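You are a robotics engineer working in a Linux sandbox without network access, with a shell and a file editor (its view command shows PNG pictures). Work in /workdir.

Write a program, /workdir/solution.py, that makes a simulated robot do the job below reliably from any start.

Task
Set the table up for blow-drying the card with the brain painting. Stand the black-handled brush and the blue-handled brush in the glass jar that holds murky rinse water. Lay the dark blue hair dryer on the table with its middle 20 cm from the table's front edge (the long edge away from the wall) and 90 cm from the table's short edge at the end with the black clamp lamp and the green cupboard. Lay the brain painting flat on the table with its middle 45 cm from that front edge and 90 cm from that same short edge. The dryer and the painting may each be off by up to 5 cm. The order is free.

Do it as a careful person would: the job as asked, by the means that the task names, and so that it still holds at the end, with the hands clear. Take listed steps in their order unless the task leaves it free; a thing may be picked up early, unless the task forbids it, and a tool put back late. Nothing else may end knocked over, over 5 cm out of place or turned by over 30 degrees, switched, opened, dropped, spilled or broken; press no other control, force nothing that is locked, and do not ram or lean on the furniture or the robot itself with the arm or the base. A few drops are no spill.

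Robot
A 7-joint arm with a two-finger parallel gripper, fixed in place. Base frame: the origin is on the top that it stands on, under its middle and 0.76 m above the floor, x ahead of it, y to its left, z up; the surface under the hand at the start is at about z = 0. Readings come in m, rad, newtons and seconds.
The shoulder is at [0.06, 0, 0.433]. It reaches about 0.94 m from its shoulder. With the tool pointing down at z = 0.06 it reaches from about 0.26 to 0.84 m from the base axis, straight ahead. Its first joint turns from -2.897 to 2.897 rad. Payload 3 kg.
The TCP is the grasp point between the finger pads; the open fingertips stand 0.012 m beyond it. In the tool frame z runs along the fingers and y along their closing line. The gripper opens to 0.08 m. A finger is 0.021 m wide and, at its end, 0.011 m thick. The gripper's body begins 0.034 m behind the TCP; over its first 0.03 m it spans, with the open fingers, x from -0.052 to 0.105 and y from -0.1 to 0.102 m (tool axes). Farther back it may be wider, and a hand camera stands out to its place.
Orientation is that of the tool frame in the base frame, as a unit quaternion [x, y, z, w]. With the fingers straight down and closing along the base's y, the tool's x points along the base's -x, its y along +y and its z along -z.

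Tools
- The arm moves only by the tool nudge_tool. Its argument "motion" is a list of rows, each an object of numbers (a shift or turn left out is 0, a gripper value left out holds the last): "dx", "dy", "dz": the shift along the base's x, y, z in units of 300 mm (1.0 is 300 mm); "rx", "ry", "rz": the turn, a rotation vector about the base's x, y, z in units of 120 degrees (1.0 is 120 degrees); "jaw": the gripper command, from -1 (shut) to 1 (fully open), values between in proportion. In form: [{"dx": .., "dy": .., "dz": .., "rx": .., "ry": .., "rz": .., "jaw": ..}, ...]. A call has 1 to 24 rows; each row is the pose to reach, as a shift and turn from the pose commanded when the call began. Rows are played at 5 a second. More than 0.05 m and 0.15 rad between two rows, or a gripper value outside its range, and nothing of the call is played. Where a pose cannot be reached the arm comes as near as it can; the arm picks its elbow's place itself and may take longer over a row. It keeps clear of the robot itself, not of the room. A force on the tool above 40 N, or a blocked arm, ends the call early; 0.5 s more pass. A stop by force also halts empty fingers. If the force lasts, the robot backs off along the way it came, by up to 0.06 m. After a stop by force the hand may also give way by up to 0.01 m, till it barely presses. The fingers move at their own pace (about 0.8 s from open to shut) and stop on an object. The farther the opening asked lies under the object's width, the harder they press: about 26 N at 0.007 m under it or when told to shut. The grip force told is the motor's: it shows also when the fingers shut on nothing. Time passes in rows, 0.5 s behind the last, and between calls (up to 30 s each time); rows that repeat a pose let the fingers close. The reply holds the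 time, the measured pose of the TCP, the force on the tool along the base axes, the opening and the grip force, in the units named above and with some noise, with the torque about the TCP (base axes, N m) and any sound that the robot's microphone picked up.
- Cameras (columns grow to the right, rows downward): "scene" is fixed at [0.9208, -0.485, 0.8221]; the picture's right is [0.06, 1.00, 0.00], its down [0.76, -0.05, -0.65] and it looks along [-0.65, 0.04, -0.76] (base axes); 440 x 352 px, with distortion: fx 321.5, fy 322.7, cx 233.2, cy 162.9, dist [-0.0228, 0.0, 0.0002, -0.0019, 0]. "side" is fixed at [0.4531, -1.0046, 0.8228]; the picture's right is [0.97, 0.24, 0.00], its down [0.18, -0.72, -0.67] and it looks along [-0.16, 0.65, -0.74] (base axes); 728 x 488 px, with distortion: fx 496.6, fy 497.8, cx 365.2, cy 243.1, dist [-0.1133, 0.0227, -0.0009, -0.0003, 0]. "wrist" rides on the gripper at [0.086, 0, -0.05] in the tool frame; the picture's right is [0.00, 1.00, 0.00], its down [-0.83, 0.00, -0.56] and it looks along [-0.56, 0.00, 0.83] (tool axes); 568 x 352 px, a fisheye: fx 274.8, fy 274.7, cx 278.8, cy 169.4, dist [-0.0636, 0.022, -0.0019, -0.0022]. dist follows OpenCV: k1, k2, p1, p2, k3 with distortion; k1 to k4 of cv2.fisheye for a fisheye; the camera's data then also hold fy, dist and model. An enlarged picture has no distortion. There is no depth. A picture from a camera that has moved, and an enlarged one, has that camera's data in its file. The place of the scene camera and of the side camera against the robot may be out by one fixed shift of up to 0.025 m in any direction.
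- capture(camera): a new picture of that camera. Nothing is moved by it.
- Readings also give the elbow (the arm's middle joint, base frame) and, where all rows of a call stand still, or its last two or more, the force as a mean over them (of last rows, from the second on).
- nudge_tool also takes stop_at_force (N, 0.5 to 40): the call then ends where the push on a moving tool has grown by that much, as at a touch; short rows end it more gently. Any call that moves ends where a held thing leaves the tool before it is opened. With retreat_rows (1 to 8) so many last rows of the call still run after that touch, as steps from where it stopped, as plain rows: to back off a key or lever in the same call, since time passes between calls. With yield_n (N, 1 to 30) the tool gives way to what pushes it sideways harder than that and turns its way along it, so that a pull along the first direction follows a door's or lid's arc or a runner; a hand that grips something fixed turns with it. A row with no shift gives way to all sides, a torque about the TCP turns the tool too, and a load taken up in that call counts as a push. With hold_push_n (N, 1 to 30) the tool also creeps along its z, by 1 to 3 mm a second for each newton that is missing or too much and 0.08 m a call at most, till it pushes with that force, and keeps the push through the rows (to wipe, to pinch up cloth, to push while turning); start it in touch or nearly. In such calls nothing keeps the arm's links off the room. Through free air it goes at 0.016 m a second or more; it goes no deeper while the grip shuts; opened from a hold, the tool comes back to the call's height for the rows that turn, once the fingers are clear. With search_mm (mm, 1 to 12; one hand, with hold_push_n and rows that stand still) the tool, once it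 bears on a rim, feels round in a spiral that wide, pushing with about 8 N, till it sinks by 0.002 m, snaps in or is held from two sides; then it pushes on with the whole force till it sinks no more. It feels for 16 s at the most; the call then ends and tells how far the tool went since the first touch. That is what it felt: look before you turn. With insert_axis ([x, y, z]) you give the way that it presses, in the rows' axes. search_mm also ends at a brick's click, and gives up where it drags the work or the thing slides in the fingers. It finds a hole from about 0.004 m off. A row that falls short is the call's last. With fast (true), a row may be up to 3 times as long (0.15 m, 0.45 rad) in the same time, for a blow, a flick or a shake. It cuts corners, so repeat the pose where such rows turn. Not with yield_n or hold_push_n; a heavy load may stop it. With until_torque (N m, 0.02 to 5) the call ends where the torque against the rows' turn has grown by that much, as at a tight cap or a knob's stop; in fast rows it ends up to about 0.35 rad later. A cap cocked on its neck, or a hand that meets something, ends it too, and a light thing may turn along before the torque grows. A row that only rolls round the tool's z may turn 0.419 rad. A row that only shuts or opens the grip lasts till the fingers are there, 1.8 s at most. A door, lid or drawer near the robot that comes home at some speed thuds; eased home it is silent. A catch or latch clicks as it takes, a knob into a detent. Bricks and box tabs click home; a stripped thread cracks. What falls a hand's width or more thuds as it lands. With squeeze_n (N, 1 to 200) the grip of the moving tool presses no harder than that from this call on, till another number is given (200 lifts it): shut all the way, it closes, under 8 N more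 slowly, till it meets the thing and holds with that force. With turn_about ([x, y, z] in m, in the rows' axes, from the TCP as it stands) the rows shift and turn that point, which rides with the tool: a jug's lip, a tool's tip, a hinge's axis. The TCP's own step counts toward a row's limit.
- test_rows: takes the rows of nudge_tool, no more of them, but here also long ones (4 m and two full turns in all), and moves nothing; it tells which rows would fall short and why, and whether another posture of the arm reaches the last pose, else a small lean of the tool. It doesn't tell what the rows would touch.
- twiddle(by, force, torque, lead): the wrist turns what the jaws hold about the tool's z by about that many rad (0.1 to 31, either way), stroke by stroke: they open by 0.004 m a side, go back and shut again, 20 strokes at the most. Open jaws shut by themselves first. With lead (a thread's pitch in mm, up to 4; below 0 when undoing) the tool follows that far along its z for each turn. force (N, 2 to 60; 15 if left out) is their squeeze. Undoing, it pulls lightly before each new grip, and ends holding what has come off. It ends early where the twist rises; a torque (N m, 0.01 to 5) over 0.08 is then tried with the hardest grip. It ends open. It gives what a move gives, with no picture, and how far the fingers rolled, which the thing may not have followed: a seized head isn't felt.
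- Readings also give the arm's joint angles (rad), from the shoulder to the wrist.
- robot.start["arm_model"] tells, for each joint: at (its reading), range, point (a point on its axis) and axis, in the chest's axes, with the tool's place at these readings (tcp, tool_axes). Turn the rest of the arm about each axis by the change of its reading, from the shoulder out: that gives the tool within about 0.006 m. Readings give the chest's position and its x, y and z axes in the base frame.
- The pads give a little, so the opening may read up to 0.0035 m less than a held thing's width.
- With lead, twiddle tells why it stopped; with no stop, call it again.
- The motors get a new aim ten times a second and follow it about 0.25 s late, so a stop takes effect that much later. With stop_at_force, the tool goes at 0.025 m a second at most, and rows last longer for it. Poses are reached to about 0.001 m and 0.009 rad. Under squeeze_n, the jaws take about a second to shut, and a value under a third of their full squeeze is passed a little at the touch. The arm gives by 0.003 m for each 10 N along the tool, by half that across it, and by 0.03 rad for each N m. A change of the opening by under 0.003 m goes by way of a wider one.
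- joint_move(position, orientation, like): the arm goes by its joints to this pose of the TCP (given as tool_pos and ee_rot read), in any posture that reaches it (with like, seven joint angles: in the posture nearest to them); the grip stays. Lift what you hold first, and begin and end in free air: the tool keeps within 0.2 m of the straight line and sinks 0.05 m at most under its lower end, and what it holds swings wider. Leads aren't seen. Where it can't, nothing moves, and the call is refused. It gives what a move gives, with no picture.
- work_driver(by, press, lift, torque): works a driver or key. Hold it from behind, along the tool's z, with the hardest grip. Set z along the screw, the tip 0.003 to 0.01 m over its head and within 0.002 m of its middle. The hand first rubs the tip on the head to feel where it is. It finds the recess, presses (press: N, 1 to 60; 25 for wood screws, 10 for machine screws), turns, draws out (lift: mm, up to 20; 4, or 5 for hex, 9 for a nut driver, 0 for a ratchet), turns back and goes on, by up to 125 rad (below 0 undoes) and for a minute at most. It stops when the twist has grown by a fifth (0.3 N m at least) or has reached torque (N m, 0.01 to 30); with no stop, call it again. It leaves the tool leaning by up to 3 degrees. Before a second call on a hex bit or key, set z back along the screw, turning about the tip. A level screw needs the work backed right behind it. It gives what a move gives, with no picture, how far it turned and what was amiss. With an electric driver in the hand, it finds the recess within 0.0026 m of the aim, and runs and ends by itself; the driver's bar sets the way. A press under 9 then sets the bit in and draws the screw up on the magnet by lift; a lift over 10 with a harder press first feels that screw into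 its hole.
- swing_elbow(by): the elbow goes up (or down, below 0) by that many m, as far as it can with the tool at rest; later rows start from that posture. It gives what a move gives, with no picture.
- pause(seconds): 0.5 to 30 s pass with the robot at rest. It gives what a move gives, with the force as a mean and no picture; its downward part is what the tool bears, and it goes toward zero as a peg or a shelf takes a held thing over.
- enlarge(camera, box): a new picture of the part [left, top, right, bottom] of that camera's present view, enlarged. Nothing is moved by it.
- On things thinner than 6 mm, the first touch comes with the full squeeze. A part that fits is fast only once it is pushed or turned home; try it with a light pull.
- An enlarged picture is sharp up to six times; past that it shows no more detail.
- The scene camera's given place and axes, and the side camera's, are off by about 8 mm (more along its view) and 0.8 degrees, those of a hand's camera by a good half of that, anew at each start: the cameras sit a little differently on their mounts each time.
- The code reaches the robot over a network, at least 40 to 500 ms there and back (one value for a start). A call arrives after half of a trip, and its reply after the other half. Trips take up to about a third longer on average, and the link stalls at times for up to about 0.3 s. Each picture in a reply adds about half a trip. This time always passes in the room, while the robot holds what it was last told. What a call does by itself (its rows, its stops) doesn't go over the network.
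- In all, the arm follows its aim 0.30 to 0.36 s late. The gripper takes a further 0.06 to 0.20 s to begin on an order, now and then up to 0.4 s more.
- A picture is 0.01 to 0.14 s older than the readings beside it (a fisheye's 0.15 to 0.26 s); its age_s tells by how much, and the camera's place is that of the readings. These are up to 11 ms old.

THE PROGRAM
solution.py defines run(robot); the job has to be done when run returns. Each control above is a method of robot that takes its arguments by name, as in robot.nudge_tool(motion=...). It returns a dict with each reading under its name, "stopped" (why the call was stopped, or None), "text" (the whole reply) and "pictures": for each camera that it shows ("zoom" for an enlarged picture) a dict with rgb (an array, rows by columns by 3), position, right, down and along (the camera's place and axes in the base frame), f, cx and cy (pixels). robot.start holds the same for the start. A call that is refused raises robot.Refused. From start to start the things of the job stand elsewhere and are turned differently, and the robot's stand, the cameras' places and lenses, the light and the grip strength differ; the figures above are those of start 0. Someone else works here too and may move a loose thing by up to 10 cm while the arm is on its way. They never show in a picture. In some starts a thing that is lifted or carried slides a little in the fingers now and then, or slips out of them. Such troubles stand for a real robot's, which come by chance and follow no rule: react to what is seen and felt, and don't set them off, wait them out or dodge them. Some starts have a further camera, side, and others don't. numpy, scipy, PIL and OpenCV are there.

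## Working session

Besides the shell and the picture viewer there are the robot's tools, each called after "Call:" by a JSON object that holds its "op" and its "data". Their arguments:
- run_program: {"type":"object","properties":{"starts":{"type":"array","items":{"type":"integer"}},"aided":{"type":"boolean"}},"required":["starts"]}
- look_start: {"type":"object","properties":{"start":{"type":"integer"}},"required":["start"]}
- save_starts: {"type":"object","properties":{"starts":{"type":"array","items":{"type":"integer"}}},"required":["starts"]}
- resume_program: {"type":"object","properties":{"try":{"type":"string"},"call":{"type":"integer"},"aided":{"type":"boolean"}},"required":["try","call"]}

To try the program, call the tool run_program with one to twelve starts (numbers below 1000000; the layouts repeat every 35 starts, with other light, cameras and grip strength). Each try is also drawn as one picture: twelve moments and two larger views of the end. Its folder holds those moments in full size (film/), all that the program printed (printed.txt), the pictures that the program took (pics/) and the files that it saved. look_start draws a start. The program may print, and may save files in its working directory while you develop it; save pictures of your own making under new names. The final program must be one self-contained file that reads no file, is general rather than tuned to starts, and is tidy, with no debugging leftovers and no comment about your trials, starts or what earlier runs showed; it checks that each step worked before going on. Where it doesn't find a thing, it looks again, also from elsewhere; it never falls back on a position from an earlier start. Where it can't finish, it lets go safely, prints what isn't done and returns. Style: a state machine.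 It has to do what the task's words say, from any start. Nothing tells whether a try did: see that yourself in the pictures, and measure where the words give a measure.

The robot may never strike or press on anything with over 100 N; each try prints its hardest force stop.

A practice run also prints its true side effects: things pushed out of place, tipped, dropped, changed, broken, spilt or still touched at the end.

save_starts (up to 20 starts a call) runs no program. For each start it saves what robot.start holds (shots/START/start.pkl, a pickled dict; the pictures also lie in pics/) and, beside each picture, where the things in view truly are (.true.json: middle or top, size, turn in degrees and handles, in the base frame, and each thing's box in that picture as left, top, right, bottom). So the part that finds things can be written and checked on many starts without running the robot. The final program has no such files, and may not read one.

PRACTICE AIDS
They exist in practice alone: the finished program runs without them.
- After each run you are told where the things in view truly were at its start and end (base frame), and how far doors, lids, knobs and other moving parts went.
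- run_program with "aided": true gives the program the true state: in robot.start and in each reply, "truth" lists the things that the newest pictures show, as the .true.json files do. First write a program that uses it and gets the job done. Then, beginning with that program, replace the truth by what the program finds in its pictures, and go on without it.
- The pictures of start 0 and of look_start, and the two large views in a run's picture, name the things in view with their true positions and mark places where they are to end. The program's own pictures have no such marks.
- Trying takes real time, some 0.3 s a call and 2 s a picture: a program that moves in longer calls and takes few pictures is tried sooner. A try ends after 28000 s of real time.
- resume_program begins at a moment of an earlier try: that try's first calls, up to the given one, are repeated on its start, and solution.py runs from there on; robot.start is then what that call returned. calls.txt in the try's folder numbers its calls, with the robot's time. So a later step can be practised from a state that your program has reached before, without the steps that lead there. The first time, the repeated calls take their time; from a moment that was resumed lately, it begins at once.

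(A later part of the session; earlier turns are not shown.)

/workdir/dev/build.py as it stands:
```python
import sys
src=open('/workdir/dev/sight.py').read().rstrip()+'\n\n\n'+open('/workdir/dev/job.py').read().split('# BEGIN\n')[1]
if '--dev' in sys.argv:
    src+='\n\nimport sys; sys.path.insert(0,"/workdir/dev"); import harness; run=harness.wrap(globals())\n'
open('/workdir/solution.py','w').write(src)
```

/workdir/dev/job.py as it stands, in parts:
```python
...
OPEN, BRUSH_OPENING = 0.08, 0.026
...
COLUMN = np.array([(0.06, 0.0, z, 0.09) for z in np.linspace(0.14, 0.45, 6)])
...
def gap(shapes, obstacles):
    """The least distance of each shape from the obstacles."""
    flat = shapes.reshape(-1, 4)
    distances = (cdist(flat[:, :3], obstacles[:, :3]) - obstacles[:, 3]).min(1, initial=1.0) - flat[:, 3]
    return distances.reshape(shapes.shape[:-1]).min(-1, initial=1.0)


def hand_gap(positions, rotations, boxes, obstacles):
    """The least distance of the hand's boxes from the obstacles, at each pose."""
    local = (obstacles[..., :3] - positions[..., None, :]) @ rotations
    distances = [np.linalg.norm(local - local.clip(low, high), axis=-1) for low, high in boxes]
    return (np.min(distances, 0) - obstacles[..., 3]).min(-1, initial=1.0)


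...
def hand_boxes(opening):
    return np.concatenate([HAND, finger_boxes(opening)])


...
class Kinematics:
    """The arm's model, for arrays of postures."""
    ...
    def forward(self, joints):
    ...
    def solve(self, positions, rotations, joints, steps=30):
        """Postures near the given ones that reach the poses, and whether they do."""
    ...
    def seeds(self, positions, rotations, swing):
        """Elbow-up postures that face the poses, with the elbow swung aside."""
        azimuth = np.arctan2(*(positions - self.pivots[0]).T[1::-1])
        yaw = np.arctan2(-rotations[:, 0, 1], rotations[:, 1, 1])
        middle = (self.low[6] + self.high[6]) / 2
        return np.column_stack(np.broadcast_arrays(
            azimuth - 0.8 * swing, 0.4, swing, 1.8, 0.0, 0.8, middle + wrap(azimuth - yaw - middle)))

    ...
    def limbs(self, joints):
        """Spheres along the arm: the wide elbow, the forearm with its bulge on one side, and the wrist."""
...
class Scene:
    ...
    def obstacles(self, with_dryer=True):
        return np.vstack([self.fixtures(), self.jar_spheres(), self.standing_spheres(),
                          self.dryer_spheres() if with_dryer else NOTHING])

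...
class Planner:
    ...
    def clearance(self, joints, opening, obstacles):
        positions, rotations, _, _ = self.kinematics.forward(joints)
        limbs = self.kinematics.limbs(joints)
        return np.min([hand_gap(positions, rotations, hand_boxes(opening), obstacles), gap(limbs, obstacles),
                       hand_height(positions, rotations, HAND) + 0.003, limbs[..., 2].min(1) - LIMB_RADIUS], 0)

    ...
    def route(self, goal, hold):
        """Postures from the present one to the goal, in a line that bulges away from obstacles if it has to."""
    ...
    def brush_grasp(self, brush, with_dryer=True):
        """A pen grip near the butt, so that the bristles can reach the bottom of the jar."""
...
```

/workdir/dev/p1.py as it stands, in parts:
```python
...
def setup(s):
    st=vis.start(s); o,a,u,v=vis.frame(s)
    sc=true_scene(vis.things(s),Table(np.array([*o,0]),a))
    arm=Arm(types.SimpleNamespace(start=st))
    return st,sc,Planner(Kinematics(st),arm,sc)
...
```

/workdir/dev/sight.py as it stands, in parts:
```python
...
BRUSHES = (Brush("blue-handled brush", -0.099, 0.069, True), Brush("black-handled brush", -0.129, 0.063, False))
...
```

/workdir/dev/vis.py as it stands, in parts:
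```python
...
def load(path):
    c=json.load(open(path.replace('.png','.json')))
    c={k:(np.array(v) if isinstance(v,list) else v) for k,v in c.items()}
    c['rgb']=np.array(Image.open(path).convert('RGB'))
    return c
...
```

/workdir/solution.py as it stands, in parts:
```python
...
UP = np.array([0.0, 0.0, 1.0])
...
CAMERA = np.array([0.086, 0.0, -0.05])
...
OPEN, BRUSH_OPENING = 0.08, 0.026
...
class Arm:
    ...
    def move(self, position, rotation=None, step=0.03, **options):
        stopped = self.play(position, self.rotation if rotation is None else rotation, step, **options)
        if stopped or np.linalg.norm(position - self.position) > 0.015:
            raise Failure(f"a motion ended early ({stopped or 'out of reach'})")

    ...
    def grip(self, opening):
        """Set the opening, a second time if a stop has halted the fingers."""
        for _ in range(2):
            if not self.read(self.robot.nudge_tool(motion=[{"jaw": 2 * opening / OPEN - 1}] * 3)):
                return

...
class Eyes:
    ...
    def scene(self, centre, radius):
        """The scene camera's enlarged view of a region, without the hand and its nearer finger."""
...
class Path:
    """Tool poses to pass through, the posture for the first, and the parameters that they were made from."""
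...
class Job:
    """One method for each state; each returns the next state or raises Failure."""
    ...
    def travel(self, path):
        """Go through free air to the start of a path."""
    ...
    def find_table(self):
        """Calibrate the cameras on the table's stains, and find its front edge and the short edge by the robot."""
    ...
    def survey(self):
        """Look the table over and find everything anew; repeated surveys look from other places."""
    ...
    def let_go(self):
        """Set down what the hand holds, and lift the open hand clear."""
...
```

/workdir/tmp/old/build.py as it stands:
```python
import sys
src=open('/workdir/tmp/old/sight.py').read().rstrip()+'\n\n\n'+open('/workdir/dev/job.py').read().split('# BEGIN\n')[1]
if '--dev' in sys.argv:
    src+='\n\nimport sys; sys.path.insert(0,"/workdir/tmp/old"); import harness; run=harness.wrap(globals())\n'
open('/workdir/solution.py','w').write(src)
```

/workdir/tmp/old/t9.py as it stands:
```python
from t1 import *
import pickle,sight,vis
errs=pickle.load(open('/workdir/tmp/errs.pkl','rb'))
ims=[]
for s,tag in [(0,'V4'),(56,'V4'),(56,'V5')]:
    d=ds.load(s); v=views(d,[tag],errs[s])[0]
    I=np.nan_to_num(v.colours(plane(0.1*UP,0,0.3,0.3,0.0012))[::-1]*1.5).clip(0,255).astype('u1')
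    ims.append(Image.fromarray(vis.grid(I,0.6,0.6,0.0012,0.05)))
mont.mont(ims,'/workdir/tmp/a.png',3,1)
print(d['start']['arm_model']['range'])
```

```bash
cd /workdir && sed -n 698,1100p dev/job.py
```

```text
    def face(self, spot, distance=0.37, yaws=CIRCLE, slant=0.0):
        """Point the wrist camera at a spot; False if it cannot be."""
        path = self.planner.viewpoint(spot, distance, yaws, slant)
        if path:
            self.travel(path)
        return bool(path)

    def look_for(self, find, near):
        """Look down on a place and find a thing around it."""
        if not self.face(near):
            return None
        return find([self.eyes.wrist(), self.eyes.wrist(zoom=True)], (near, 0.0, 0.28, 0.28))

    def hover(self, known, find, symmetry=1, rough=False):
        """Look at a thing from the start of its path and trim the path to it; False if it has been moved.

        The view of a large thing from there is rough: it only tells whether to look again from above.
        """
        def turn(seen):
            return wrap(symmetry * (seen.yaw - known.yaw)) / symmetry

        def unmoved(seen, slack=0.01):
            return seen and np.linalg.norm(seen.place - known.place) < slack and abs(turn(seen)) < 0.12

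        self.travel(self.path)
        seen = find([self.eyes.wrist()], (known.place, 0.0, 0.24, 0.24))
        if rough and unmoved(seen, 0.02):
            seen = known
        if not unmoved(seen):
            seen = self.look_for(find, known.place)
            if not seen:
                raise Failure("a thing is no longer where it was seen")
            if not unmoved(seen):
                known.place, known.yaw, known.side = seen.place, seen.yaw, seen.side
                return False
            self.travel(self.path)
        self.path.positions = seen.place + (self.path.positions - known.place) @ about_z(turn(seen)).T
        self.path.rotations = about_z(turn(seen)) @ self.path.rotations
        known.place, known.yaw = seen.place, seen.yaw
        self.idle_surveys = 0
        return True

    def inspect_jar(self):
        """Look at the jar from three sides to see which brushes stand in it."""
        scene, views, yaws = self.scene, [], CIRCLE
        while len(views) < 3 and self.face(scene.jar.place + 0.1 * UP, 0.3, yaws, np.radians(20)):
            views.append(self.eyes.wrist(zoom=True))
            yaws = yaws[np.abs(wrap(yaws - np.arctan2(*(scene.jar.place - views[-1].place)[1::-1]))) > np.radians(70)]
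        if len(views) < 2:
            raise Failure("the jar cannot be looked at")
        scene.jar = find_jar(views, (scene.jar.place, 0.0, 0.16, 0.16)) or scene.jar
        found = {brush: find_standing(views, scene.jar.place, brush) for brush in BRUSHES if brush not in scene.lying}
        scene.standing = {brush: ends for brush, ends in found.items() if ends is not None}

    def find_lying(self, views, brush):
        """Find a brush in front of the palette. A faint likeness, as of the cord, has to be confirmed from above."""
        table = self.scene.table
        for _ in range(3):
            seen = find_brush(views, (table.point([0.78, 0.3, 0]), table.yaw, 0.52, 0.33), brush)
            if not seen or seen.score > 0.65:
                return seen
            confirmed = self.look_for(partial(find_brush, brush=brush), seen.place)
            if confirmed:
                return confirmed
            for view in views:
                view.hide_spheres(as_seen(np.array([[np.mean(FERRULE), 0.0, 0.004, 0.02]]), seen))
        return None

    def head_for_table(self):
        """Find roughly where the table runs, and bring the hand over it, away from the lamps."""
        arm = self.arm
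        fixed, wrist = (View(self.robot.start["pictures"][camera]) for camera in ("scene", "wrist"))
        just_over_lamp = lacquer(wrist.rgb).mean() > 0.35
        if just_over_lamp:
            arm.feel(arm.position + 0.06 * UP, 4, 0.01)
        self.direction = table_direction([fixed, wrist])
        if self.direction is None:
            arm.move(arm.position, about_z(np.radians(50)) @ arm.rotation)
            self.direction = table_direction([fixed, self.eyes.wrist()])
        if self.direction is None:
            raise Failure("the hair dryer is not in sight")
        radius = np.linalg.norm(arm.position * FLAT)
        if wrap(np.arctan2(*arm.position[1::-1]) - self.direction) > np.radians(-10):
            arm.feel(arm.position + 0.08 * heading(self.direction - np.radians(45)), 4, 0.01)
            arm.move(radius * heading(self.direction - np.radians(10)) + arm.position[2] * UP)

    def find_table(self):
        """Calibrate the cameras on the table's stains, and find its front edge and the short edge by the robot."""
        if self.direction is None:
            self.head_for_table()
        ahead = about_z(self.direction)
        for x, y, yaw in TABLE_VIEWS:
            spot = ahead @ [x, y, 0] + min(self.failures, 2) * self.planner.random.uniform(-0.04, 0.04, 3) * FLAT
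            if self.face(spot, 0.45, self.direction + np.radians([yaw, yaw - 15, yaw + 15])):
                self.table_shots.append(self.eyes.shoot())
        self.eyes.wrist_error = np.zeros(6)
        error = camera_error([self.eyes.develop(shot) for shot in self.table_shots], ahead @ [0.4, -0.2, 0])
        if error is None:
            raise Failure("the wrist camera's views of the table do not agree")
        self.eyes.wrist_error = error
        views = [self.eyes.develop(shot) for shot in self.table_shots]
        front = find_edge(views, (ahead @ [0.35, -0.42, 0], self.direction, 0.35, 0.25), np.radians(span(25, 0.5)))
        if not front:
            raise Failure("the table's front edge is not in sight")
        along, across = heading(front.yaw), heading(front.yaw + np.pi / 2)
        foot = (front.place @ across) * across
        for back, inward, yaw in ((0.15, 0.05, 180), (0.1, 0.1, 135)):
            if self.face(foot - back * along + inward * across, 0.42, front.yaw + np.radians([yaw, yaw + 20]), 0.3):
                views.append(self.eyes.wrist())
        short = find_edge(views, (foot - 0.25 * along + 0.1 * across, front.yaw - np.pi / 2, 0.09, 0.3), np.zeros(1))
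        if not short:
            raise Failure("the table's short edge is not in sight")
        self.scene.table = Table(foot + (short.place @ along) * along, front.yaw)
        error = camera_error([self.eyes.overview()], self.scene.table.point([0.7, 0.25, 0]), views)
        if error is not None:
            self.eyes.scene_error = error
        return State.SURVEY

    def survey(self):
        """Look the table over and find everything anew; repeated surveys look from other places."""
        scene, wide, close = self.scene, [], []
        for spot in SURVEY_SPOTS[self.idle_surveys % 2]:
            if self.face(scene.table.point([*spot, 0])):
                wide.append(self.eyes.wrist())
                close.append(self.eyes.wrist(zoom=True))
        area = (scene.table.point([0.78, 0.35, 0]), scene.table.yaw, 0.52, 0.37)
        scene.dryer, scene.card, scene.jar = (find(wide + close, area) for find in (find_dryer, find_card, find_jar))
        if scene.dryer:
            scene.dryer = self.look_for(find_dryer, scene.dryer.place) or scene.dryer
        if scene.jar:
            self.inspect_jar()
        for view in close:
            view.hide_spheres(np.vstack([scene.dryer_spheres(), scene.standing_spheres()]))
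        cord = np.pad(find_cord(close, area), ((0, 0), (0, 1)))
        found = {brush: self.find_lying(close, brush) for brush in BRUSHES if brush not in scene.standing}
        scene.lying = {brush: seen for brush, seen in found.items() if seen}
        scene.cord = cord[gap(cord[:, None], scene.lying_spheres(scene.lying, 0.012)) > 0]
        self.idle_surveys += 1
        return State.CHOOSE

    def choose(self):
        """The brushes come first, as the dryer might cover them; the card comes last, as the cord might drag it."""
        scene, planner = self.scene, self.planner
        self.choices += 1
        if not scene.remaining(TOLERANCE):
            return State.FINISH if self.idle_surveys else State.SURVEY
        if self.choices > MOST_CHOICES:
            return State.FINISH
        if not (scene.jar and scene.dryer) and self.idle_surveys < 2:
            return State.SURVEY
        lying = list(scene.lying) if scene.jar else []
        at_cord = [brush for brush in lying if scene.touches_cord(brush)]
        clear = [brush for brush in lying if brush not in at_cord]
        for plan, state, brushes in ((planner.brush_grasp, State.GRASP_BRUSH, clear),
                                     (planner.brush_fetch, State.FETCH_BRUSH, lying),
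                                     (planner.brush_grasp, State.GRASP_BRUSH, at_cord)):
            for self.brush in brushes:
                self.path = plan(self.brush)
                if self.path:
                    return state
        if len(scene.lying) + len(scene.standing) < len(BRUSHES) and self.idle_surveys < 2:
            return State.SURVEY
        hindered = list(filter(None, (planner.brush_grasp(brush, with_dryer=False) for brush in lying)))
        if scene.dryer and (hindered or not scene.dryer_is_placed(TOLERANCE)):
            sprung_back = self.dryer_lays >= 2 and scene.dryer_is_placed(0.12) and not hindered
            self.path = planner.dryer_move(hindered, turning=not sprung_back)
            if self.path:
                return State.GRASP_DRYER
        if scene.card and not scene.card_is_placed(TOLERANCE):
            self.path = planner.card_slide()
            if self.path:
                return State.SLIDE_CARD
        return State.SURVEY if self.idle_surveys < MOST_IDLE_SURVEYS else State.FINISH

    def fetch_brush(self):
        """Draw a brush along the table, out from under the cord or into reach; a grip that leans far only cages it."""
        arm, path, seen = self.arm, self.path, self.scene.lying[self.brush]
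        if not self.hover(seen, partial(find_brush, brush=self.brush)):
            return State.CHOOSE
        _, _, _, roll, along = path.choice
        arm.move(path.positions[1], path.rotations[1])
        towards_upper_finger = np.clip(4 * arm.rotation[2, 1], -1, 1) * arm.rotation[:, 1]
        for opening in FETCH_OPENINGS:
            spot = seen.place + along * heading(seen.yaw) + (FETCH_OPENINGS[0] - opening) / 2 * towards_upper_finger
            arm.grip(opening)
            arm.touch_down(pinching(spot, arm.rotation, opening))
            arm.move(arm.position + 0.001 * UP)
        draw = path.positions[4] - path.positions[2]
        if abs(roll) < PINCH_ROLL:
            arm.grip(0.003)
            arm.move(arm.position + 0.003 * UP)
            arm.move(arm.position + draw, step=0.008)
        else:
            arm.move(arm.position + draw - 0.001 * UP, step=0.005, hold_push_n=3)
        arm.grip(FETCH_OPENINGS[0])
        arm.move(path.positions[5], step=0.015)
        arm.grip(OPEN)
        self.survey()
        if np.linalg.norm(self.scene.lying.get(self.brush, seen).place - seen.place) < 0.015:
            raise Failure(f"the {self.brush.name} has not come along")
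        return State.CHOOSE

    def grasp_brush(self):
        arm, brush, path, seen = self.arm, self.brush, self.path, self.scene.lying[self.brush]
        if not self.hover(seen, partial(find_brush, brush=brush)):
            return State.CHOOSE
        arm.move(path.positions[1], path.rotations[1])
        arm.grip(BRUSH_OPENING)
        arm.touch_down(path.positions[-1])
        arm.grip(0.0)
        if not 0.0015 < arm.opening < 0.009:
            raise Failure(f"the fingers have not closed on the {brush.name}")
        _, _, skew, reach = path.choice
        self.hold = Hold(brush, brush.length - reach, heading(seen.yaw + skew) @ arm.rotation)
        self.aims, self.brush_shown = 0, False
        del self.scene.lying[brush]
        arm.move(path.positions[1], step=0.02)
        return State.AIM_BRUSH

    def watch(self, spot):
        """The scene camera's view of a spot on the table and of the hand above it."""
        return self.eyes.scene(spot + self.arm.position[2] / 2 * UP, 0.2)

    def bring_brush_over(self, spot):
        """Carry the brush so high that it cannot catch the jar, and lower it over a spot."""
        arm, hold = self.arm, self.hold
        if gap(placed(hold.sweep(), arm.position, arm.rotation), self.scene.jar_spheres()) < 0.02:
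            arm.move(arm.position * FLAT + (JAR_HEIGHT + hold.ahead + 0.06) * UP, step=0.02)
        self.dip = self.planner.insertion(hold, spot, self.eyes.overview().place)
        self.travel(self.dip)
        arm.move(self.dip.positions[1], self.dip.rotations[1], step=0.015)
        if arm.opening < 0.0015:
            raise Failure(f"the {self.brush.name} has slipped out")
        return self.watch(spot)

    def moved_jar(self, view):
        """Where a view shows the jar, if that is not its known place."""
        known = self.scene.jar.place
        seen = find_jar([view], (known, 0.0, 0.16, 0.16), doubt=0.35)
        return seen if seen and np.linalg.norm(seen.place - known) > 0.008 else None

    def hold_in(self, view):
        """The hold that a view shows, which is the known one unless the brush has slid; None if it is not made out.

        The slack grows with each aim, so that the noise of a poor view does not keep the hand aiming.
        """
        arm, hold = self.arm, self.hold
        view.hide_spheres(COLUMN)
        axes = np.array([hold.direction, np.cross([0.0, 1.0, 0.0], hold.direction)])
        found = find_held(view, arm.position + arm.rotation @ PINCH, axes @ arm.rotation.T, hold.brush, hold.ahead)
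        if not found:
            return None
        swing, ahead = found
        slack = 0.05 + 0.02 * self.aims
        slid = abs(swing) > slack or abs(ahead - hold.ahead) > 0.018
        return Hold(hold.brush, ahead, heading(swing)[:2] @ axes) if slid else hold

    def aim_brush(self):
        """Hold the brush over the jar; aim anew if the jar has been moved or the brush has slid in the fingers."""
        scene, planned = self.scene, self.hold
        self.aims += 1
        if self.aims > MOST_AIMS:
            raise Failure(f"the {self.brush.name} cannot be lined up with the jar")
        view = self.bring_brush_over(scene.jar.place)
        moved, hold = self.moved_jar(view), self.hold_in(view)
        if moved:
            scene.standing = {brush: ends + moved.place - scene.jar.place for brush, ends in scene.standing.items()}
            scene.jar = moved
        self.hold = hold or planned
        if moved or self.hold is not planned:
            return State.AIM_BRUSH
        return State.STAND_BRUSH if hold or self.brush_shown else State.SHOW_BRUSH

    def show_brush(self):
        """Look at the held brush farther along the table, against another background."""
        hold = self.hold_in(self.bring_brush_over(self.scene.jar.place + 0.2 * heading(self.scene.table.yaw)))
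        if not hold:
            raise Failure(f"the {self.brush.name} is not seen in the fingers")
        self.hold, self.brush_shown = hold, True
        return State.AIM_BRUSH

    def has_missed_jar(self):
        view = self.watch(self.scene.jar.place)
        if self.moved_jar(view):
            return True
        tip = self.arm.position + self.arm.rotation @ (self.hold_in(view) or self.hold).tip
        return np.linalg.norm((tip - self.scene.jar.place) * FLAT) > JAR_RADIUS + 0.015

    def stand_brush(self):
        arm, dip = self.arm, self.dip
        arm.feel(dip.positions[3], 3, 0.02)
        if self.aims < MOST_AIMS - 1 and self.has_missed_jar():
            arm.move(dip.positions[1], step=0.015)
            return State.AIM_BRUSH
        arm.grip(BRUSH_OPENING)
        self.hold = None
        arm.move(dip.positions[4], step=0.015)
        arm.move(dip.positions[5])
        arm.grip(OPEN)
        self.inspect_jar()
        if self.brush not in self.scene.standing:
            raise Failure(f"the {self.brush.name} is not seen standing in the jar")
        return State.CHOOSE

    def grasp_dryer(self):
        arm, path = self.arm, self.path
        if not self.hover(self.scene.dryer, find_dryer, rough=True):
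            return State.CHOOSE
        arm.move(path.positions[0], path.rotations[0])
        arm.feel(path.positions[1], 5, 0.008)
        arm.grip(0.0)
        if not 0.05 < arm.opening < 0.075:
            raise Failure("the fingers have not closed on the dryer's waist")
        self.carrying_dryer = True
        arm.move(path.positions[2], step=0.012)
        return State.LAY_DRYER

    def lay_dryer(self):
        arm, path = self.arm, self.path
        for position, rotation in zip(path.positions[4:-2:2], path.rotations[4:-2:2]):
            arm.move(position, rotation, step=0.02)
        self.set_dryer_down()
        arm.move(path.positions[-1])
        self.dryer_lays += 1
        return State.SURVEY

    def set_dryer_down(self):
        self.arm.feel(self.arm.position * FLAT + (self.path.positions[1, 2] - 0.003) * UP, 7, 0.04)
        self.arm.grip(OPEN)
        self.carrying_dryer = False

    def slide_card(self):
        arm, path, goal = self.arm, self.path, self.scene.table.point(CARD_GOAL)
        if not self.hover(self.scene.card, find_card, symmetry=4):
            return State.CHOOSE
        arm.move(path.positions[0], path.rotations[0])
        arm.grip(*path.choice)
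        arm.touch_down(path.positions[1])
        arm.move(arm.position + goal - self.scene.card.place, step=0.008, hold_push_n=5)
        arm.move(arm.position + 0.14 * UP)
        arm.grip(OPEN)
        self.scene.card = find_card([self.eyes.wrist()], (goal, 0.0, 0.24, 0.24))
        if not self.scene.card_is_placed(TOLERANCE):
            raise Failure("the card has not come along to its place")
        return State.CHOOSE

    def let_go(self):
        """Set down what the hand holds, and lift the open hand clear."""
        arm = self.arm
        try:
            if self.carrying_dryer and arm.opening > 0.02:
                self.set_dryer_down()
            elif self.hold and arm.opening > 0.0015:
                arm.move(arm.position * FLAT + max(arm.position[2], CLEAR_HEIGHT) * UP, step=0.015)
                self.travel(self.path)
                arm.move(self.path.positions[1])
                arm.feel(self.path.positions[-1], 4, 0.02)
        finally:
            self.hold, self.carrying_dryer = None, False
            arm.grip(BRUSH_OPENING if arm.opening < BRUSH_OPENING + 0.005 else OPEN)
            if arm.position[2] < 0.2:
                arm.play(arm.position - 0.08 * arm.rotation[:, 2], arm.rotation, 0.015)
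                arm.play(arm.position * FLAT + CLEAR_HEIGHT * UP, arm.rotation, 0.02)
            arm.grip(OPEN)

    def recover(self):
        self.let_go()
        if self.failures >= MOST_FAILURES:
            return State.FINISH
        return State.SURVEY if self.scene.table else State.FIND_TABLE

    def step(self, state):
        try:
            return getattr(self, state.name.lower())()
        except (Failure, self.robot.Refused) as failure:
            print(f"{state.name}: {failure}")
            self.failures += 1
            self.planner.variety = min(0.4 * self.failures, 1.5)
            return State.RECOVER if self.failures <= MOST_FAILURES + 1 else State.FINISH


def run(robot):
    job = Job(robot)
    state = State.FIND_TABLE
    while state is not State.FINISH:
        state = job.step(state)
    remaining = job.scene.remaining(LAST_TOLERANCE)
    print("Not done: " + "; ".join(remaining) if remaining else "Done.")
```

```bash
cd /workdir && cat dev/harness.py | head -80; cat dev/lg.sh; python3 dev/build.py --dev
```

```text
"""development only: records replies, logs states and truth"""
import pickle, time, numpy as np, cv2, traceback
class Rec:
    def __init__(s,robot):
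        s._r=robot; s.start=robot.start; s.Refused=robot.Refused; s.calls=[]; s.tag=''; s.truth={}; s.clock=0; s.notes=[]; s.pics={}
        s.note(robot.start)
    def note(s,rep):
        for t in rep.get('truth') or []: s.truth[t['name']]=t
        s.clock=rep.get('clock',s.clock)
    def __getattr__(s,name):
        f=getattr(s._r,name)
        def call(**kw):
            try: rep=f(**kw)
            except s.Refused as e:
                s.calls.append(dict(name=name,kw=kw,refused=str(e),tag=s.tag)); raise
            s.note(rep); r=dict(rep)
            r['pictures']={k:dict(p,rgb=cv2.imencode('.png',p['rgb'])[1]) for k,p in (rep.get('pictures') or {}).items()}
            for k,p in (rep.get('pictures') or {}).items(): s.pics[id(p)]=(len(s.calls),k,p)
            s.calls.append(dict(name=name,kw=kw,rep=r,tag=s.tag))
            if rep.get('stopped'): s.log('   stop:',rep['stopped'][11:62],rep.get('tool_pos'),rep.get('force'))
            if name=='nudge_tool' and 'jaw' in kw['motion'][0]: s.log('   grip %.2f -> %.4f'%(kw['motion'][0]['jaw'],rep['opening']))
            return rep
        return call
    def log(s,*a): print('[%3d %5.0f]'%(len(s.calls),s.clock),*a,file=s.file,flush=True)
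class Replay:
    class Refused(Exception): pass
    class End(BaseException): pass
        d=pickle.load(open(path,'rb')); s.start=d['start']; s._calls=d['calls']; s.i=0
    def __getattr__(s,name):
        def call(**kw):
            if s.i>=len(s._calls) or s._calls[s.i]['name']!=name: raise s.End(s.i,name)
            c=s._calls[s.i]; s.i+=1
            if 'refused' in c: raise s.Refused(c['refused'])
            return decode(c['rep'])
        return call
def decode(rep):
    return dict(rep,pictures={k:dict(p,rgb=cv2.imdecode(p['rgb'],1)) for k,p in rep['pictures'].items()})
def wrap(G,logname='log.txt',save=True):
    inner=G['run']
    def run(robot):
        np.set_printoptions(precision=3,suppress=True,linewidth=170)
        rec=Rec(robot); rec.file=open(logname,'w'); jobs=[]; t0=time.time()
        fits=[]; bf=G['best_fit']
        def best_fit(*a):
            r=bf(*a); fits.append(r[1]); return r
        G['best_fit']=best_fit
        names={'blue-handled brush':'round brush','black-handled brush':'flat brush'}
        def hook(name):
            f=G[name]
            def g(views,area,*a,**k):
                fits.clear(); t=time.time(); r=f(views,area,*a,**k); err=''; a=(*a,*k.values())
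                T=rec.truth; hd=G['heading']
                plain=lambda x:x.name if hasattr(x,'blue') else x
                rec.notes.append(dict(name=name,tag=rec.tag,call=len(rec.calls),area=area,args=[plain(x) for x in a],truth=dict(T),hand=(jobs[0].arm.position,jobs[0].arm.rotation),held=jobs[0].hold is not None,
                    views=[(rec.pics[id(v.lens)][:2],v.place,v.axes,cv2.imencode('.png',np.isnan(v.rgb[...,0]).astype('u1'))[1]) for v in views if id(v.lens) in rec.pics]))
                if r is not None and name in('find_jar','find_card'):
                    t_=T.get({'find_jar':'rinse water jar','find_card':'brain painting'}[name])
                    if t_: err=(r.place-t_['centre'])[:2]*1000
                if r is not None and name=='find_dryer' and 'hair dryer' in T:
                    t_=T['hair dryer']; err=np.append((r.place+G['about_z'](r.yaw)@[0,-0.071*r.side,0]-t_['centre'])[:2]*1000,np.degrees(G['wrap'](r.yaw-np.radians(t_['yaw']))))
                if r is not None and name=='find_brush' and names[a[0].name] in T and jobs[0].hold is None:
                    b=a[0]; t_=T[names[b.name]]; err=np.append((r.place+(b.tip+b.butt)/2*hd(r.yaw)-t_['centre'])[:2]*1000,np.degrees(G['wrap'](r.yaw-np.radians(t_['yaw']))))
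                if r is not None and name=='find_standing' and names[a[0].name] in T:
                    err=((r[0]+r[1])/2-T[names[a[0].name]]['centre'])*1000
                if not isinstance(err,str): err='err '+str(np.round(err).astype(int))
                rec.log('  ',name,a[0].name[:5] if a and hasattr(a[0],'name') else '',len(views),'score %.2f'%max(fits,default=0),'NONE' if r is None else '',err,'%.1fs'%(time.time()-t))
                return r
            G[name]=g
        for n in('find_jar','find_card','find_dryer','find_brush','find_standing','find_edge'): hook(n)
        Job=G['Job']; step=Job.step
        def logged(job,state):
            if not jobs: jobs.append(job)
            rec.tag=state.name; rec.log(state.name,job.brush.name if 'BRUSH' in state.name else '',job.path.choice if job.path is not None and state.name[:4] in('GRAS','SLID','FETC') else '')
            r=step(job,state)
            if state.name=='FIND_TABLE' and job.scene.table and 'work table front strip' in rec.truth:
                st=rec.truth['work table front strip']; y=np.radians(st['yaw']); R=G['about_z'](y)
                rec.log('   table err',np.round((job.scene.table.point(np.array([.9,.3,0]))-(st['top']+R@[.1,.175,0]))@R*1000)[:2],'yaw %.2f'%np.degrees(job.scene.table.yaw-y))
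            return r
        Job.step=logged
#!/bin/bash
# lg.sh run from to : compact log
awk -v a=${2:-0} -v b=${3:-9999} '{n=substr($0,2,3)+0; if(n>=a&&n<=b) print}' /workdir/runs/$1/log.txt | grep -v "CHOOSE\|grip 1.00\|grip -0.35\|find_edge" | sed -e 's/ [0-9.]*s$//' -e 's/the force on the tool //' -e 's/-handled brush//' -e 's/  */ /g' -e 's/find_//' -e 's/score //' | cut -c1-170
```

Call:
{"op": "run_program", "data": {"starts": [436], "aided": true}}

```text
start 436: the program ran to its end; ended at 452 s after 249 calls; force stops 0; side effects: none; picture: runs/051_start436/film.png
truly, at the start (base frame, m): flat brush middle [0.309, 0.131, 0.004], turned -88.0 degrees; rinse water jar middle [0.241, -0.193, 0.053], turned 45.0 degrees; round brush middle [0.52, 0.175, 0.004], turned 45.0 degrees; hair dryer middle [0.502, 0.363, 0.046], turned 145.0 degrees; work table front strip top [0.513, 0.124, 0.0], turned 45.0 degrees; brain painting middle [0.179, 0.412, 0.001]; paint-stained table middle top [0.226, 0.297, 0.0], turned 45.0 degrees
truly, at the end (base frame, m): flat brush middle [0.244, -0.175, 0.088], turned -72.0 degrees; rinse water jar middle [0.241, -0.193, 0.053], turned 45.0 degrees; round brush middle [0.236, -0.175, 0.083], turned -75.0 degrees; hair dryer middle [0.531, 0.254, 0.046], turned 143.0 degrees; work table front strip top [0.513, 0.124, 0.0], turned 45.0 degrees; brain painting middle [0.355, 0.421, 0.001]; paint-stained table middle top [0.226, 0.297, 0.0], turned 45.0 degrees
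truly, parts that move: cool shot button slides from 0 (shut) to 4 (open) mm: -0 at the start, -0 to -0 on the way, -0 at the end; dryer speed switch slides from 0 (shut) to 16 (open) mm: -0 at the start, -0 to -0 on the way, -0 at the end; dryer heat switch slides from 0 (shut) to 16 (open) mm: 16 at the start, 16 to 16 on the way, 16 at the end; dryer filter lid turns from 0 (shut) to 110 (open) degrees: -0 at the start, -0 to -0 on the way, -0 at the end; white lamp head turns from -25 (shut) to 40 (open) degrees: -0 at the start, -0 to -0 on the way, -0 at the end; black lamp head turns from -25 (shut) to 40 (open) degrees: -0 at the start, -0 to -0 on the way, -0 at the end
Done.
```

```bash
cd /workdir && python3 dev/build.py && md5sum solution.py && bash dev/lg.sh 051_start436 50 250; cat runs/051_start436/printed.txt; cat runs/049_start436/pics/083_wrist.json | head -c 900; echo; cat runs/049_start436/pics/077_zoom.json | head -c 600
```

```text
2a64fc29fa1ad2972dc867154881ea41  solution.py
[ 63 94] jar 3 0.70 err [0 0]
[ 63 94] standing blue- 3 -0.00 NONE 
[ 63 94] standing black 3 0.02 NONE 
[ 63 94] brush blue- 5 0.96 err [-1 -1 0]
[ 63 94] brush black 5 0.73 err [-1 2 -1]
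[ 63 94] GRASP_BRUSH blue [0. 0.175 0. 0.045]
[ 68 113] brush blue- 1 0.66 err [1 2 0]
[ 72 128] stop: row 17: changed by as much as [0.4923, 0.1468, 0.0137] [-0.5, 1.5, 1.1]
[ 73 129] grip -1.00 -> 0.0057
[ 74 132] AIM_BRUSH blue 
[ 81 144] jar 1 0.53 err [0 2]
[ 81 144] held 1.00 swing 0 slide 1 true-believed [-1. 0. 2.] open 0.0054
[ 81 144] STAND_BRUSH blue 
[ 84 152] jar 1 0.46 err [0 2]
[ 84 152] held 0.95 swing 1 slide 1 true-believed [-1. -0. 1.] open 0.0054
[101 181] jar 3 0.75 err [0 0]
[101 181] standing blue- 3 0.99 err [-1 4 3]
[101 181] GRASP_BRUSH black [1. 0.175 0. 0.045]
[106 191] brush black 1 0.88 err [0 4 0]
[110 205] stop: row 16: changed by as much as [0.3078, 0.1876, 0.0137] [0.0, 0.3, 0.6]
[111 207] grip -1.00 -> 0.0049
[112 210] AIM_BRUSH black 
[119 223] jar 1 0.42 err [0 2]
[119 223] held 0.96 swing 1 slide 7 true-believed [5. 1. 2.] open 0.0048
[119 223] STAND_BRUSH black 
[122 232] jar 1 0.39 err [0 2]
[122 232] held 0.82 swing -1 slide 5 true-believed [5. 0. 2.] open 0.0048
[139 260] jar 3 0.66 err [0 0]
[139 260] standing blue- 3 0.78 err [2 1 2]
[139 260] standing black 3 0.63 err [-7 5 4]
[139 260] GRASP_DRYER [19 39]
[144 272] dryer 1 0.62 err [-1 -1 -2]
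[147 284] grip -1.00 -> 0.0645
[148 286] LAY_DRYER 
[152 294] stop: row 6: changed by as much as [0.5138, 0.1763, 0.0452] [-1.8, 0.9, -0.7]
[154 299] SURVEY 
[175 322] dryer 10 0.61 err [ 0 0 -4]
[175 322] card 10 0.77 err [-1 0]
[175 322] jar 10 0.70 err [0 0]
[179 330] dryer 2 0.78 err [-2 2 -2]
[193 353] jar 3 0.68 err [0 0]
[193 353] standing blue- 3 0.65 err [-1 7 5]
[193 353] standing black 3 0.61 err [-5 3 3]
[193 353] SLIDE_CARD [0.08]
[198 365] card 1 0.85 err [-4 2]
[202 379] stop: row 16: changed by as much as [0.1748, 0.4152, 0.0135] [0.4, 0.7, 0.6]
[207 390] card 1 0.88 err [-3 3]
[207 390] SURVEY 
[231 419] dryer 10 0.59 err [-4 2 -2]
[231 419] card 10 0.88 err [-1 2]
[231 419] jar 10 0.72 err [0 1]
[235 428] dryer 2 0.78 err [-2 2 -2]
[249 452] jar 3 0.68 err [0 0]
[249 452] standing blue- 3 0.69 err [-1 8 5]
[249 452] standing black 3 0.60 err [-5 2 2]
[249 452] PRINT Done.
[249 452] END real
Done.
{"position": [0.3879, 0.0455, 0.1787], "right": [-0.7043, 0.7099, -0.0013], "down": [0.5081, 0.5055, 0.6974], "along": [0.4957, 0.4904, -0.7167], "f": 274.8, "cx": 278.8, "cy": 169.4, "fy": 274.7, "dist": [-0.0636, 0.022, -0.0019, -0.0022], "model": "fisheye", "age_s": 0.243}
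{"position": [0.3266, -0.3404, 0.3458], "right": [-0.8667, -0.4989, 0.0009], "down": [-0.3869, 0.6732, 0.6302], "along": [-0.3149, 0.5458, -0.7765], "f": 387.0, "cx": 285.9, "cy": 316.5, "age_s": 0.234}
```

```bash
cd /workdir && ls -la --time-style=full-iso runs/049_start436/pics/*.png | awk '{print $7, $9}' | sed 's/runs.*pics.//' | tail -14; ls -la --time-style=full-iso runs/049_start436/printed.txt; for n in 064 069 077 100 104 112 117 124; do echo $n $(cat runs/049_start436/pics/${n}_zoom.json | head -c 200); done; grep -l "near the robot" runs/*/printed.txt runs/*/log.txt 2>/dev/null
```

```text
00:00:00.000000000 048_zoom.png
00:00:00.000000000 052_wrist.png
00:00:00.000000000 053_zoom.png
00:00:00.000000000 058_wrist.png
00:00:00.000000000 059_zoom.png
00:00:00.000000000 064_zoom.png
00:00:00.000000000 069_zoom.png
00:00:00.000000000 077_zoom.png
00:00:00.000000000 083_wrist.png
00:00:00.000000000 100_zoom.png
00:00:00.000000000 104_zoom.png
00:00:00.000000000 112_zoom.png
00:00:00.000000000 117_zoom.png
00:00:00.000000000 124_zoom.png
-rw-r--r-- 1 agent agent 128 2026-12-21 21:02:10.852144001 +0000 runs/049_start436/printed.txt
064 {"position": [0.2179, -0.1787, 0.3984], "right": [0.4971, 0.8678, -0.0022], "down": [0.8566, -0.4902, 0.1609], "along": [0.1386, -0.0819, -0.987], "f": 387.0, "cx": 285.9, "cy": 316.5, "age_s": 0.236}
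069 {"position": [0.2667, -0.0922, 0.3818], "right": [0.9669, -0.255, 0.0007], "down": [-0.2331, -0.8825, 0.4085], "along": [-0.1036, -0.3952, -0.9127], "f": 387.0, "cx": 285.9, "cy": 316.5, "age_s": 0.24
077 {"position": [0.3266, -0.3404, 0.3458], "right": [-0.8667, -0.4989, 0.0009], "down": [-0.3869, 0.6732, 0.6302], "along": [-0.3149, 0.5458, -0.7765], "f": 387.0, "cx": 285.9, "cy": 316.5, "age_s": 0.23
100 {"position": [0.9661, 0.4986, 0.7118], "right": [-0.4488, 0.8936, 0.0], "down": [0.5366, 0.2695, -0.7996], "along": [-0.7146, -0.3589, -0.6005], "f": 1022.1, "cx": 483.4, "cy": 300.5, "age_s": 0.074}
104 {"position": [0.9661, 0.4986, 0.7118], "right": [-0.4488, 0.8936, 0.0], "down": [0.5366, 0.2695, -0.7996], "along": [-0.7146, -0.3589, -0.6005], "f": 1038.5, "cx": 479.4, "cy": 256.9, "age_s": 0.053}
112 {"position": [0.2272, -0.1688, 0.399], "right": [0.8659, 0.5002, 0.0014], "down": [0.4937, -0.8549, 0.1598], "along": [0.0812, -0.1376, -0.9872], "f": 387.0, "cx": 285.9, "cy": 316.5, "age_s": 0.243}
117 {"position": [0.313, -0.119, 0.3817], "right": [0.7072, -0.707, 0.0018], "down": [-0.6447, -0.6438, 0.4122], "along": [-0.2902, -0.2926, -0.9111], "f": 387.0, "cx": 285.9, "cy": 316.5, "age_s": 0.241}
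124 {"position": [0.1411, -0.217, 0.3823], "right": [-0.2565, 0.9665, -0.005], "down": [0.8826, 0.2364, 0.4064], "along": [0.394, 0.0997, -0.9137], "f": 387.0, "cx": 285.9, "cy": 316.5, "age_s": 0.233}
runs/049_start436/printed.txt
```

```bash
cd /workdir && cat dev/t9.py; python3 dev/t9.py 051_start436 86 107 2>&1 | cut -c1-200; cat dev/p1.py | head -60
```

```text
import sys,pickle,numpy as np
from job import *
np.set_printoptions(precision=3,suppress=True,linewidth=220)
d=pickle.load(open(f'../runs/{sys.argv[1]}/rec.pkl','rb')); names=sys.argv[4].split(',')
for i in range(int(sys.argv[2]),int(sys.argv[3])+1):
    c=d['calls'][i-1]; r=c['rep']
    if 'ee_rot' not in r: print(i,c['name'],[(t['name'],t['centre'],t.get('yaw')) for t in r.get('truth') or [] if any(n in t['name'] for n in names)]); continue
    R=Rotation.from_quat(r['ee_rot']).as_matrix()
    print(i,c['name'][:7],'%.1f'%r['clock'],r['tool_pos'],'z',R[:,2].round(2),'x',R[:,0].round(2),r['force'],'%.3f'%r['opening'],np.round(r['joint angles'],2),(r.get('stopped') or '')[:40],r.get('sound',''))
    for t in r.get('truth') or []:
        if any(n in t['name'] for n in names): print('       ',t['name'],t['centre'],t.get('yaw'))
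Traceback (most recent call last):
  File "/workdir/dev/t9.py", line 4, in <module>
    d=pickle.load(open(f'../runs/{sys.argv[1]}/rec.pkl','rb')); names=sys.argv[4].split(',')
                  ~~~~^^^^^^^^^^^^^^^^^^^^^^^^^^^^^^^^^^^^^^^
FileNotFoundError: [Errno 2] No such file or directory: '../runs/051_start436/rec.pkl'
# planner on true layouts
import sys; sys.path.insert(0,'/workdir/dev')
from job import *
import vis,time,types
np.set_printoptions(precision=2,suppress=True,linewidth=200)
NAMES={'round brush':BRUSHES[0],'flat brush':BRUSHES[1]}
def true_scene(T,table):
    sc=Scene(); sc.table=table
    c=lambda n:np.array(T[n]['centre'])*FLAT
    sc.jar=Sighting(c('rinse water jar'),0,1)
    y=np.radians(T['hair dryer']['yaw']); sc.dryer=Sighting(c('hair dryer')+about_z(y)@[0,0.071,0],y,1)
    k=np.array(T['brain painting']['corners']); sc.card=Sighting(c('brain painting'),np.arctan2(*(k[1]-k[0])[1::-1]),1)
    for n,b in NAMES.items():
        y=np.radians(T[n]['yaw']); sc.lying[b]=Sighting(c(n)-(b.tip+b.butt)/2*heading(y),y,1)
    return sc
def setup(s):
    st=vis.start(s); o,a,u,v=vis.frame(s)
    sc=true_scene(vis.things(s),Table(np.array([*o,0]),a))
    arm=Arm(types.SimpleNamespace(start=st))
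    return st,sc,Planner(Kinematics(st),arm,sc)
def simulate(s,st,sc,P):
    out=[]; t=time.time(); cam=np.array(st['pictures']['scene']['position'])
    for it in range(8):
        for b in list(sc.lying):
            p=P.brush_grasp(b)
            if p: break
        else: p=None
        if p:
            seen=sc.lying.pop(b); _,_,skew,reach=p.choice; d=heading(seen.yaw+skew)
            h=Hold(b,b.length-reach,d@p.rotations[-1])
            K=P.kinematics; at=p.positions[1].copy(); P.arm.opening=0.005
            if gap(placed(h.sweep(),at,p.rotations[1]),sc.jar_spheres())<0.02: at[2]=JAR_HEIGHT+h.ahead+0.06; out.append('RISE')
            j,ok=K.solve(at[None],p.rotations[1:2],p.joints[None]); P.arm.joints=j[0]
            if not ok[0] or P.clearance(j,0.005,sc.obstacles())[0]<0.01: out.append('BADRISE')
            q=P.insertion(h,sc.jar.place,cam)
            out.append('%s f%d t%d s%d e%d'%(b.name[:4],p.choice[0],round(np.degrees(p.choice[1])),round(np.degrees(skew)),reach*1000))
            if q is None: out.append('NOINS'); continue
            try: r=len(P.route(q.joints,h))
            except Failure: r='NOROUTE'
            out.append('b%d l%d d%d r%s;'%(np.degrees(abs(wrap(q.choice[0]-np.arctan2(*(cam-sc.jar.place)[1::-1])))),round(np.degrees(q.choice[1])),q.choice[3]*1000,r))
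            e=-heading(q.choice[0]); f=sc.jar.place-0.031*e+0.008*UP
            sc.standing[b]=(f,f+b.length*unit(0.062*e+0.097*UP)); P.arm.joints=q.joints
            continue
        for b in list(sc.lying):
            p=P.brush_fetch(b)
            if p: break
        else: p=None
        if p:
            sh=p.positions[4]-p.positions[2]; sc.lying[b].place=sc.lying[b].place+sh
            out.append('FETCH %s %s t%d r%d x%d;'%(b.name[:4],np.round((sh@about_z(sc.table.yaw))[:2]*100),np.degrees(p.choice[2]),np.degrees(p.choice[3]),p.choice[4]*1000)); continue
        way=list(filter(None,(P.brush_grasp(b,False) for b in sc.lying)))
        if way or not sc.dryer_is_placed(0.02):
            p=P.dryer_move(way,True)
            if not p: out.append('NODRYER'); break
            R=p.rotations[-1]@p.rotations[0].T; turn=np.arctan2(R[1,0],R[0,0])
            sc.dryer=Sighting((p.positions[-2]-R@(p.positions[1]-sc.dryer.place))*FLAT,sc.dryer.yaw+turn,1)
            out.append('%s h%d t%d lean%d up%d;'%('dry' if sc.dryer_is_placed(.01) else 'PARK' if p.positions[2,2]-p.positions[1,2]>0.01 else 'DRAG',round(np.degrees(wrap(sc.dryer.yaw-sc.table.yaw))-81),np.degrees(turn),np.degrees(np.arccos(min(1,-p.rotations[0][2,2]))),round(100*(p.positions[2,2]-p.positions[1,2]))))
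            continue
        break
    if sc.lying: out.append('LEFT')
```

```bash
cd /workdir/dev && cat > q5.py <<'EOF'
import sys,pickle,json
from p1 import *
d=pickle.load(open('../runs/051_start436/rec.pkl','rb'))
st=d['start']
_,sc,P=setup(16)
K=Kinematics(st); P.kinematics=K
c=json.load(open('../runs/049_start436/pics/124_zoom.json'))
# tool rotation from camera axes
A=np.array([[0,1,0],[-np.cos(np.radians(34)),0,-np.sin(np.radians(34))],[-np.sin(np.radians(34)),0,np.cos(np.radians(34))]])
w=st['pictures']['wrist']; R0=Rotation.from_quat(st['ee_rot']).as_matrix()
A=np.array([w['right'],w['down'],w['along']])@R0
print(A, (np.array(w['position'])-st['tool_pos'])@R0)
cam=(np.array(w['position'])-st['tool_pos'])@R0
c=json.load(open('../runs/049_start436/pics/124_zoom.json'))
z=d['calls'][100]['rep']['pictures']
print(z.keys())
for i in range(95,102):
    r=d['calls'][i]['rep']
    if 'joint angles' in r: last=r
    if r['pictures']:
        p=list(r['pictures'].values())[0]; Rl=Rotation.from_quat(last['ee_rot']).as_matrix()
        A=np.array([p['right'],p['down'],p['along']])@Rl; print(A,(np.array(p['position'])-last['tool_pos'])@Rl)
R=Rotation.from_matrix(np.array([c['right'],c['down'],c['along']]).T@A).as_matrix()
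pos=np.array(c['position'])-R@cam
print('pose',pos,R)
del sc.lying[BRUSHES[0]]
for sw in (0,-.7,.7):
    j,ok=K.solve(pos[None],R[None],K.seeds(pos[None],R[None],sw)); P.arm.joints=j[0]
    print('start',j,ok,P.clearance(j,OPEN,sc.obstacles()))
    p=P.brush_grasp(BRUSHES[1]); print(p.choice,p.joints)
    way=P.route(p.joints,None); print('way',len(way))
    pts=[j[0],*way,p.joints]
    line=np.vstack([np.linspace(a,b,9) for a,b in zip(pts,pts[1:])])
    at,f,pv,_=K.forward(line)
    print('col hand',hand_gap(at,f,hand_boxes(OPEN),COLUMN))
    print('col limb',gap(K.limbs(line)[:,3:],COLUMN))
    print('j4',line[:,3])
EOF
sed -n '60,80p' p1.py; python3 q5.py 2>&1 | tail -60
```

```text
    if sc.lying: out.append('LEFT')
    p=P.card_slide(); out.append('card q3=%.1f'%p.joints[2] if p else 'NOCARD')
    return ' '.join(out)+' %.0fs'%(time.time()-t)
if __name__=='__main__':
    for s in map(int,sys.argv[1:]) if sys.argv[1:] else range(35):
        print(s,simulate(s,*setup(s)),flush=True)
[[ 0.    1.    0.  ]
 [-0.83  0.   -0.56]
 [-0.56  0.    0.83]] [ 0.09  0.   -0.05]
dict_keys(['zoom'])
[[ 0.    1.   -0.  ]
 [-0.83 -0.   -0.56]
 [-0.56  0.    0.83]] [ 0.09  0.   -0.05]
pose [ 0.22 -0.2   0.32] [[-0.95 -0.26 -0.17]
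 [-0.25  0.97 -0.05]
 [ 0.18 -0.01 -0.98]]
start [[ 0.04 -1.17 -0.94  2.98 -0.96  1.43 -0.35]] [ True] [-0.]
[1.   0.17 0.   0.04] [ 0.52  0.12 -0.12  2.94 -0.8   0.21 -0.42]
way 3
col hand [0.07 0.07 0.07 0.08 0.08 0.08 0.09 0.09 0.09 0.09 0.1  0.1  0.1  0.1  0.11 0.11 0.11 0.11 0.11 0.12 0.12 0.12 0.12 0.12 0.12 0.12 0.12 0.12 0.12 0.12 0.12 0.12 0.11 0.11 0.1  0.1 ]
col limb [-0.    0.    0.01  0.01  0.01  0.02  0.02  0.02  0.03  0.03  0.03  0.03  0.03  0.03  0.03  0.03  0.03  0.03  0.03  0.03  0.03  0.03  0.02  0.02  0.02  0.02  0.02  0.02  0.02  0.02  0.02  0.03  0.03
  0.03  0.03  0.03]
j4 [2.98 2.97 2.96 2.95 2.94 2.93 2.92 2.91 2.9  2.9  2.9  2.9  2.91 2.91 2.91 2.91 2.91 2.91 2.91 2.92 2.92 2.93 2.93 2.94 2.95 2.95 2.96 2.96 2.96 2.95 2.95 2.95 2.95 2.95 2.94 2.94]
start [[ 0.04 -1.17 -0.94  2.98 -0.96  1.43 -0.35]] [ True] [-0.]
[1.   0.17 0.   0.04] [ 0.52  0.12 -0.12  2.94 -0.8   0.21 -0.42]
way 3
col hand [0.07 0.07 0.07 0.08 0.08 0.08 0.09 0.09 0.09 0.09 0.1  0.1  0.1  0.1  0.11 0.11 0.11 0.11 0.11 0.12 0.12 0.12 0.12 0.12 0.12 0.12 0.12 0.12 0.12 0.12 0.12 0.12 0.11 0.11 0.1  0.1 ]
col limb [-0.    0.    0.01  0.01  0.01  0.02  0.02  0.02  0.03  0.03  0.03  0.03  0.03  0.03  0.03  0.03  0.03  0.03  0.03  0.03  0.03  0.03  0.02  0.02  0.02  0.02  0.02  0.02  0.02  0.02  0.02  0.03  0.03
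  0.03  0.03  0.03]
j4 [2.98 2.97 2.96 2.95 2.94 2.93 2.92 2.91 2.9  2.9  2.9  2.9  2.91 2.91 2.91 2.91 2.91 2.91 2.91 2.92 2.92 2.93 2.93 2.94 2.95 2.95 2.96 2.96 2.96 2.95 2.95 2.95 2.95 2.95 2.94 2.94]
start [[-1.76 -1.42  1.15  2.98  0.96  1.43 -1.85]] [ True] [0.06]
[1.   0.17 0.   0.04] [-0.36  0.17  0.69  2.91 -1.06  0.31 -0.23]
way 2
col hand [0.07 0.06 0.06 0.06 0.06 0.07 0.07 0.07 0.08 0.08 0.08 0.09 0.09 0.1  0.11 0.11 0.11 0.11 0.11 0.11 0.11 0.11 0.11 0.11 0.1  0.1  0.1 ]
col limb [0.07 0.07 0.07 0.07 0.07 0.07 0.07 0.07 0.07 0.07 0.07 0.06 0.06 0.06 0.06 0.05 0.05 0.04 0.04 0.04 0.04 0.04 0.04 0.03 0.03 0.03 0.03]
j4 [2.98 2.97 2.97 2.97 2.96 2.96 2.96 2.95 2.95 2.95 2.95 2.94 2.94 2.94 2.93 2.93 2.93 2.92 2.92 2.92 2.92 2.92 2.91 2.91 2.91 2.91 2.91]
```

```bash
cd /workdir && python3 dev/build.py && cat >> solution.py <<'EOF'


def run(robot):
    np.set_printoptions(precision=2, suppress=True, linewidth=200)
    job = Job(robot)
    arm, P, K = job.arm, job.planner, job.planner.kinematics
    job.find_table()
    job.survey()
    c = dict(position=[0.1411, -0.217, 0.3823], right=[-0.2565, 0.9665, -0.005], down=[0.8826, 0.2364, 0.4064], along=[0.394, 0.0997, -0.9137])
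    A = np.array([[0, 1, 0], [-0.83, 0, -0.56], [-0.56, 0, 0.83]])
    R = Rotation.from_matrix(np.array([c['right'], c['down'], c['along']]).T @ A).as_matrix()
    pos = np.array(c['position']) - R @ CAMERA
    for sw in (0.7, 0.7, 0.7, -0.7):
        try:
            j, ok = K.solve(pos[None], R[None], K.seeds(pos[None], R[None], sw))
            print('view', j[0], ok, P.clearance(j, OPEN, job.scene.obstacles()))
            job.travel(Path(pos[None], R[None], j[0], None))
            print('  at', arm.joints)
            path = P.brush_grasp(BRUSHES[1])
            print('  plan', path.choice, path.joints)
            job.travel(path)
            print('  hover', arm.joints)
            arm.move(path.positions[1], path.rotations[1])
            print('  over', arm.joints)
            arm.grip(BRUSH_OPENING)
            arm.move(path.positions[-1] + 0.02 * UP, step=0.012)
            print('  low', arm.joints)
            arm.move(path.positions[1])
            arm.grip(OPEN)
        except (Failure, robot.Refused) as f:
            print('FAIL', f, arm.position, arm.joints, P.clearance(arm.joints[None], OPEN, COLUMN))
            job.let_go()
        P.variety += 0.5
EOF
```

```text
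(no output)
```

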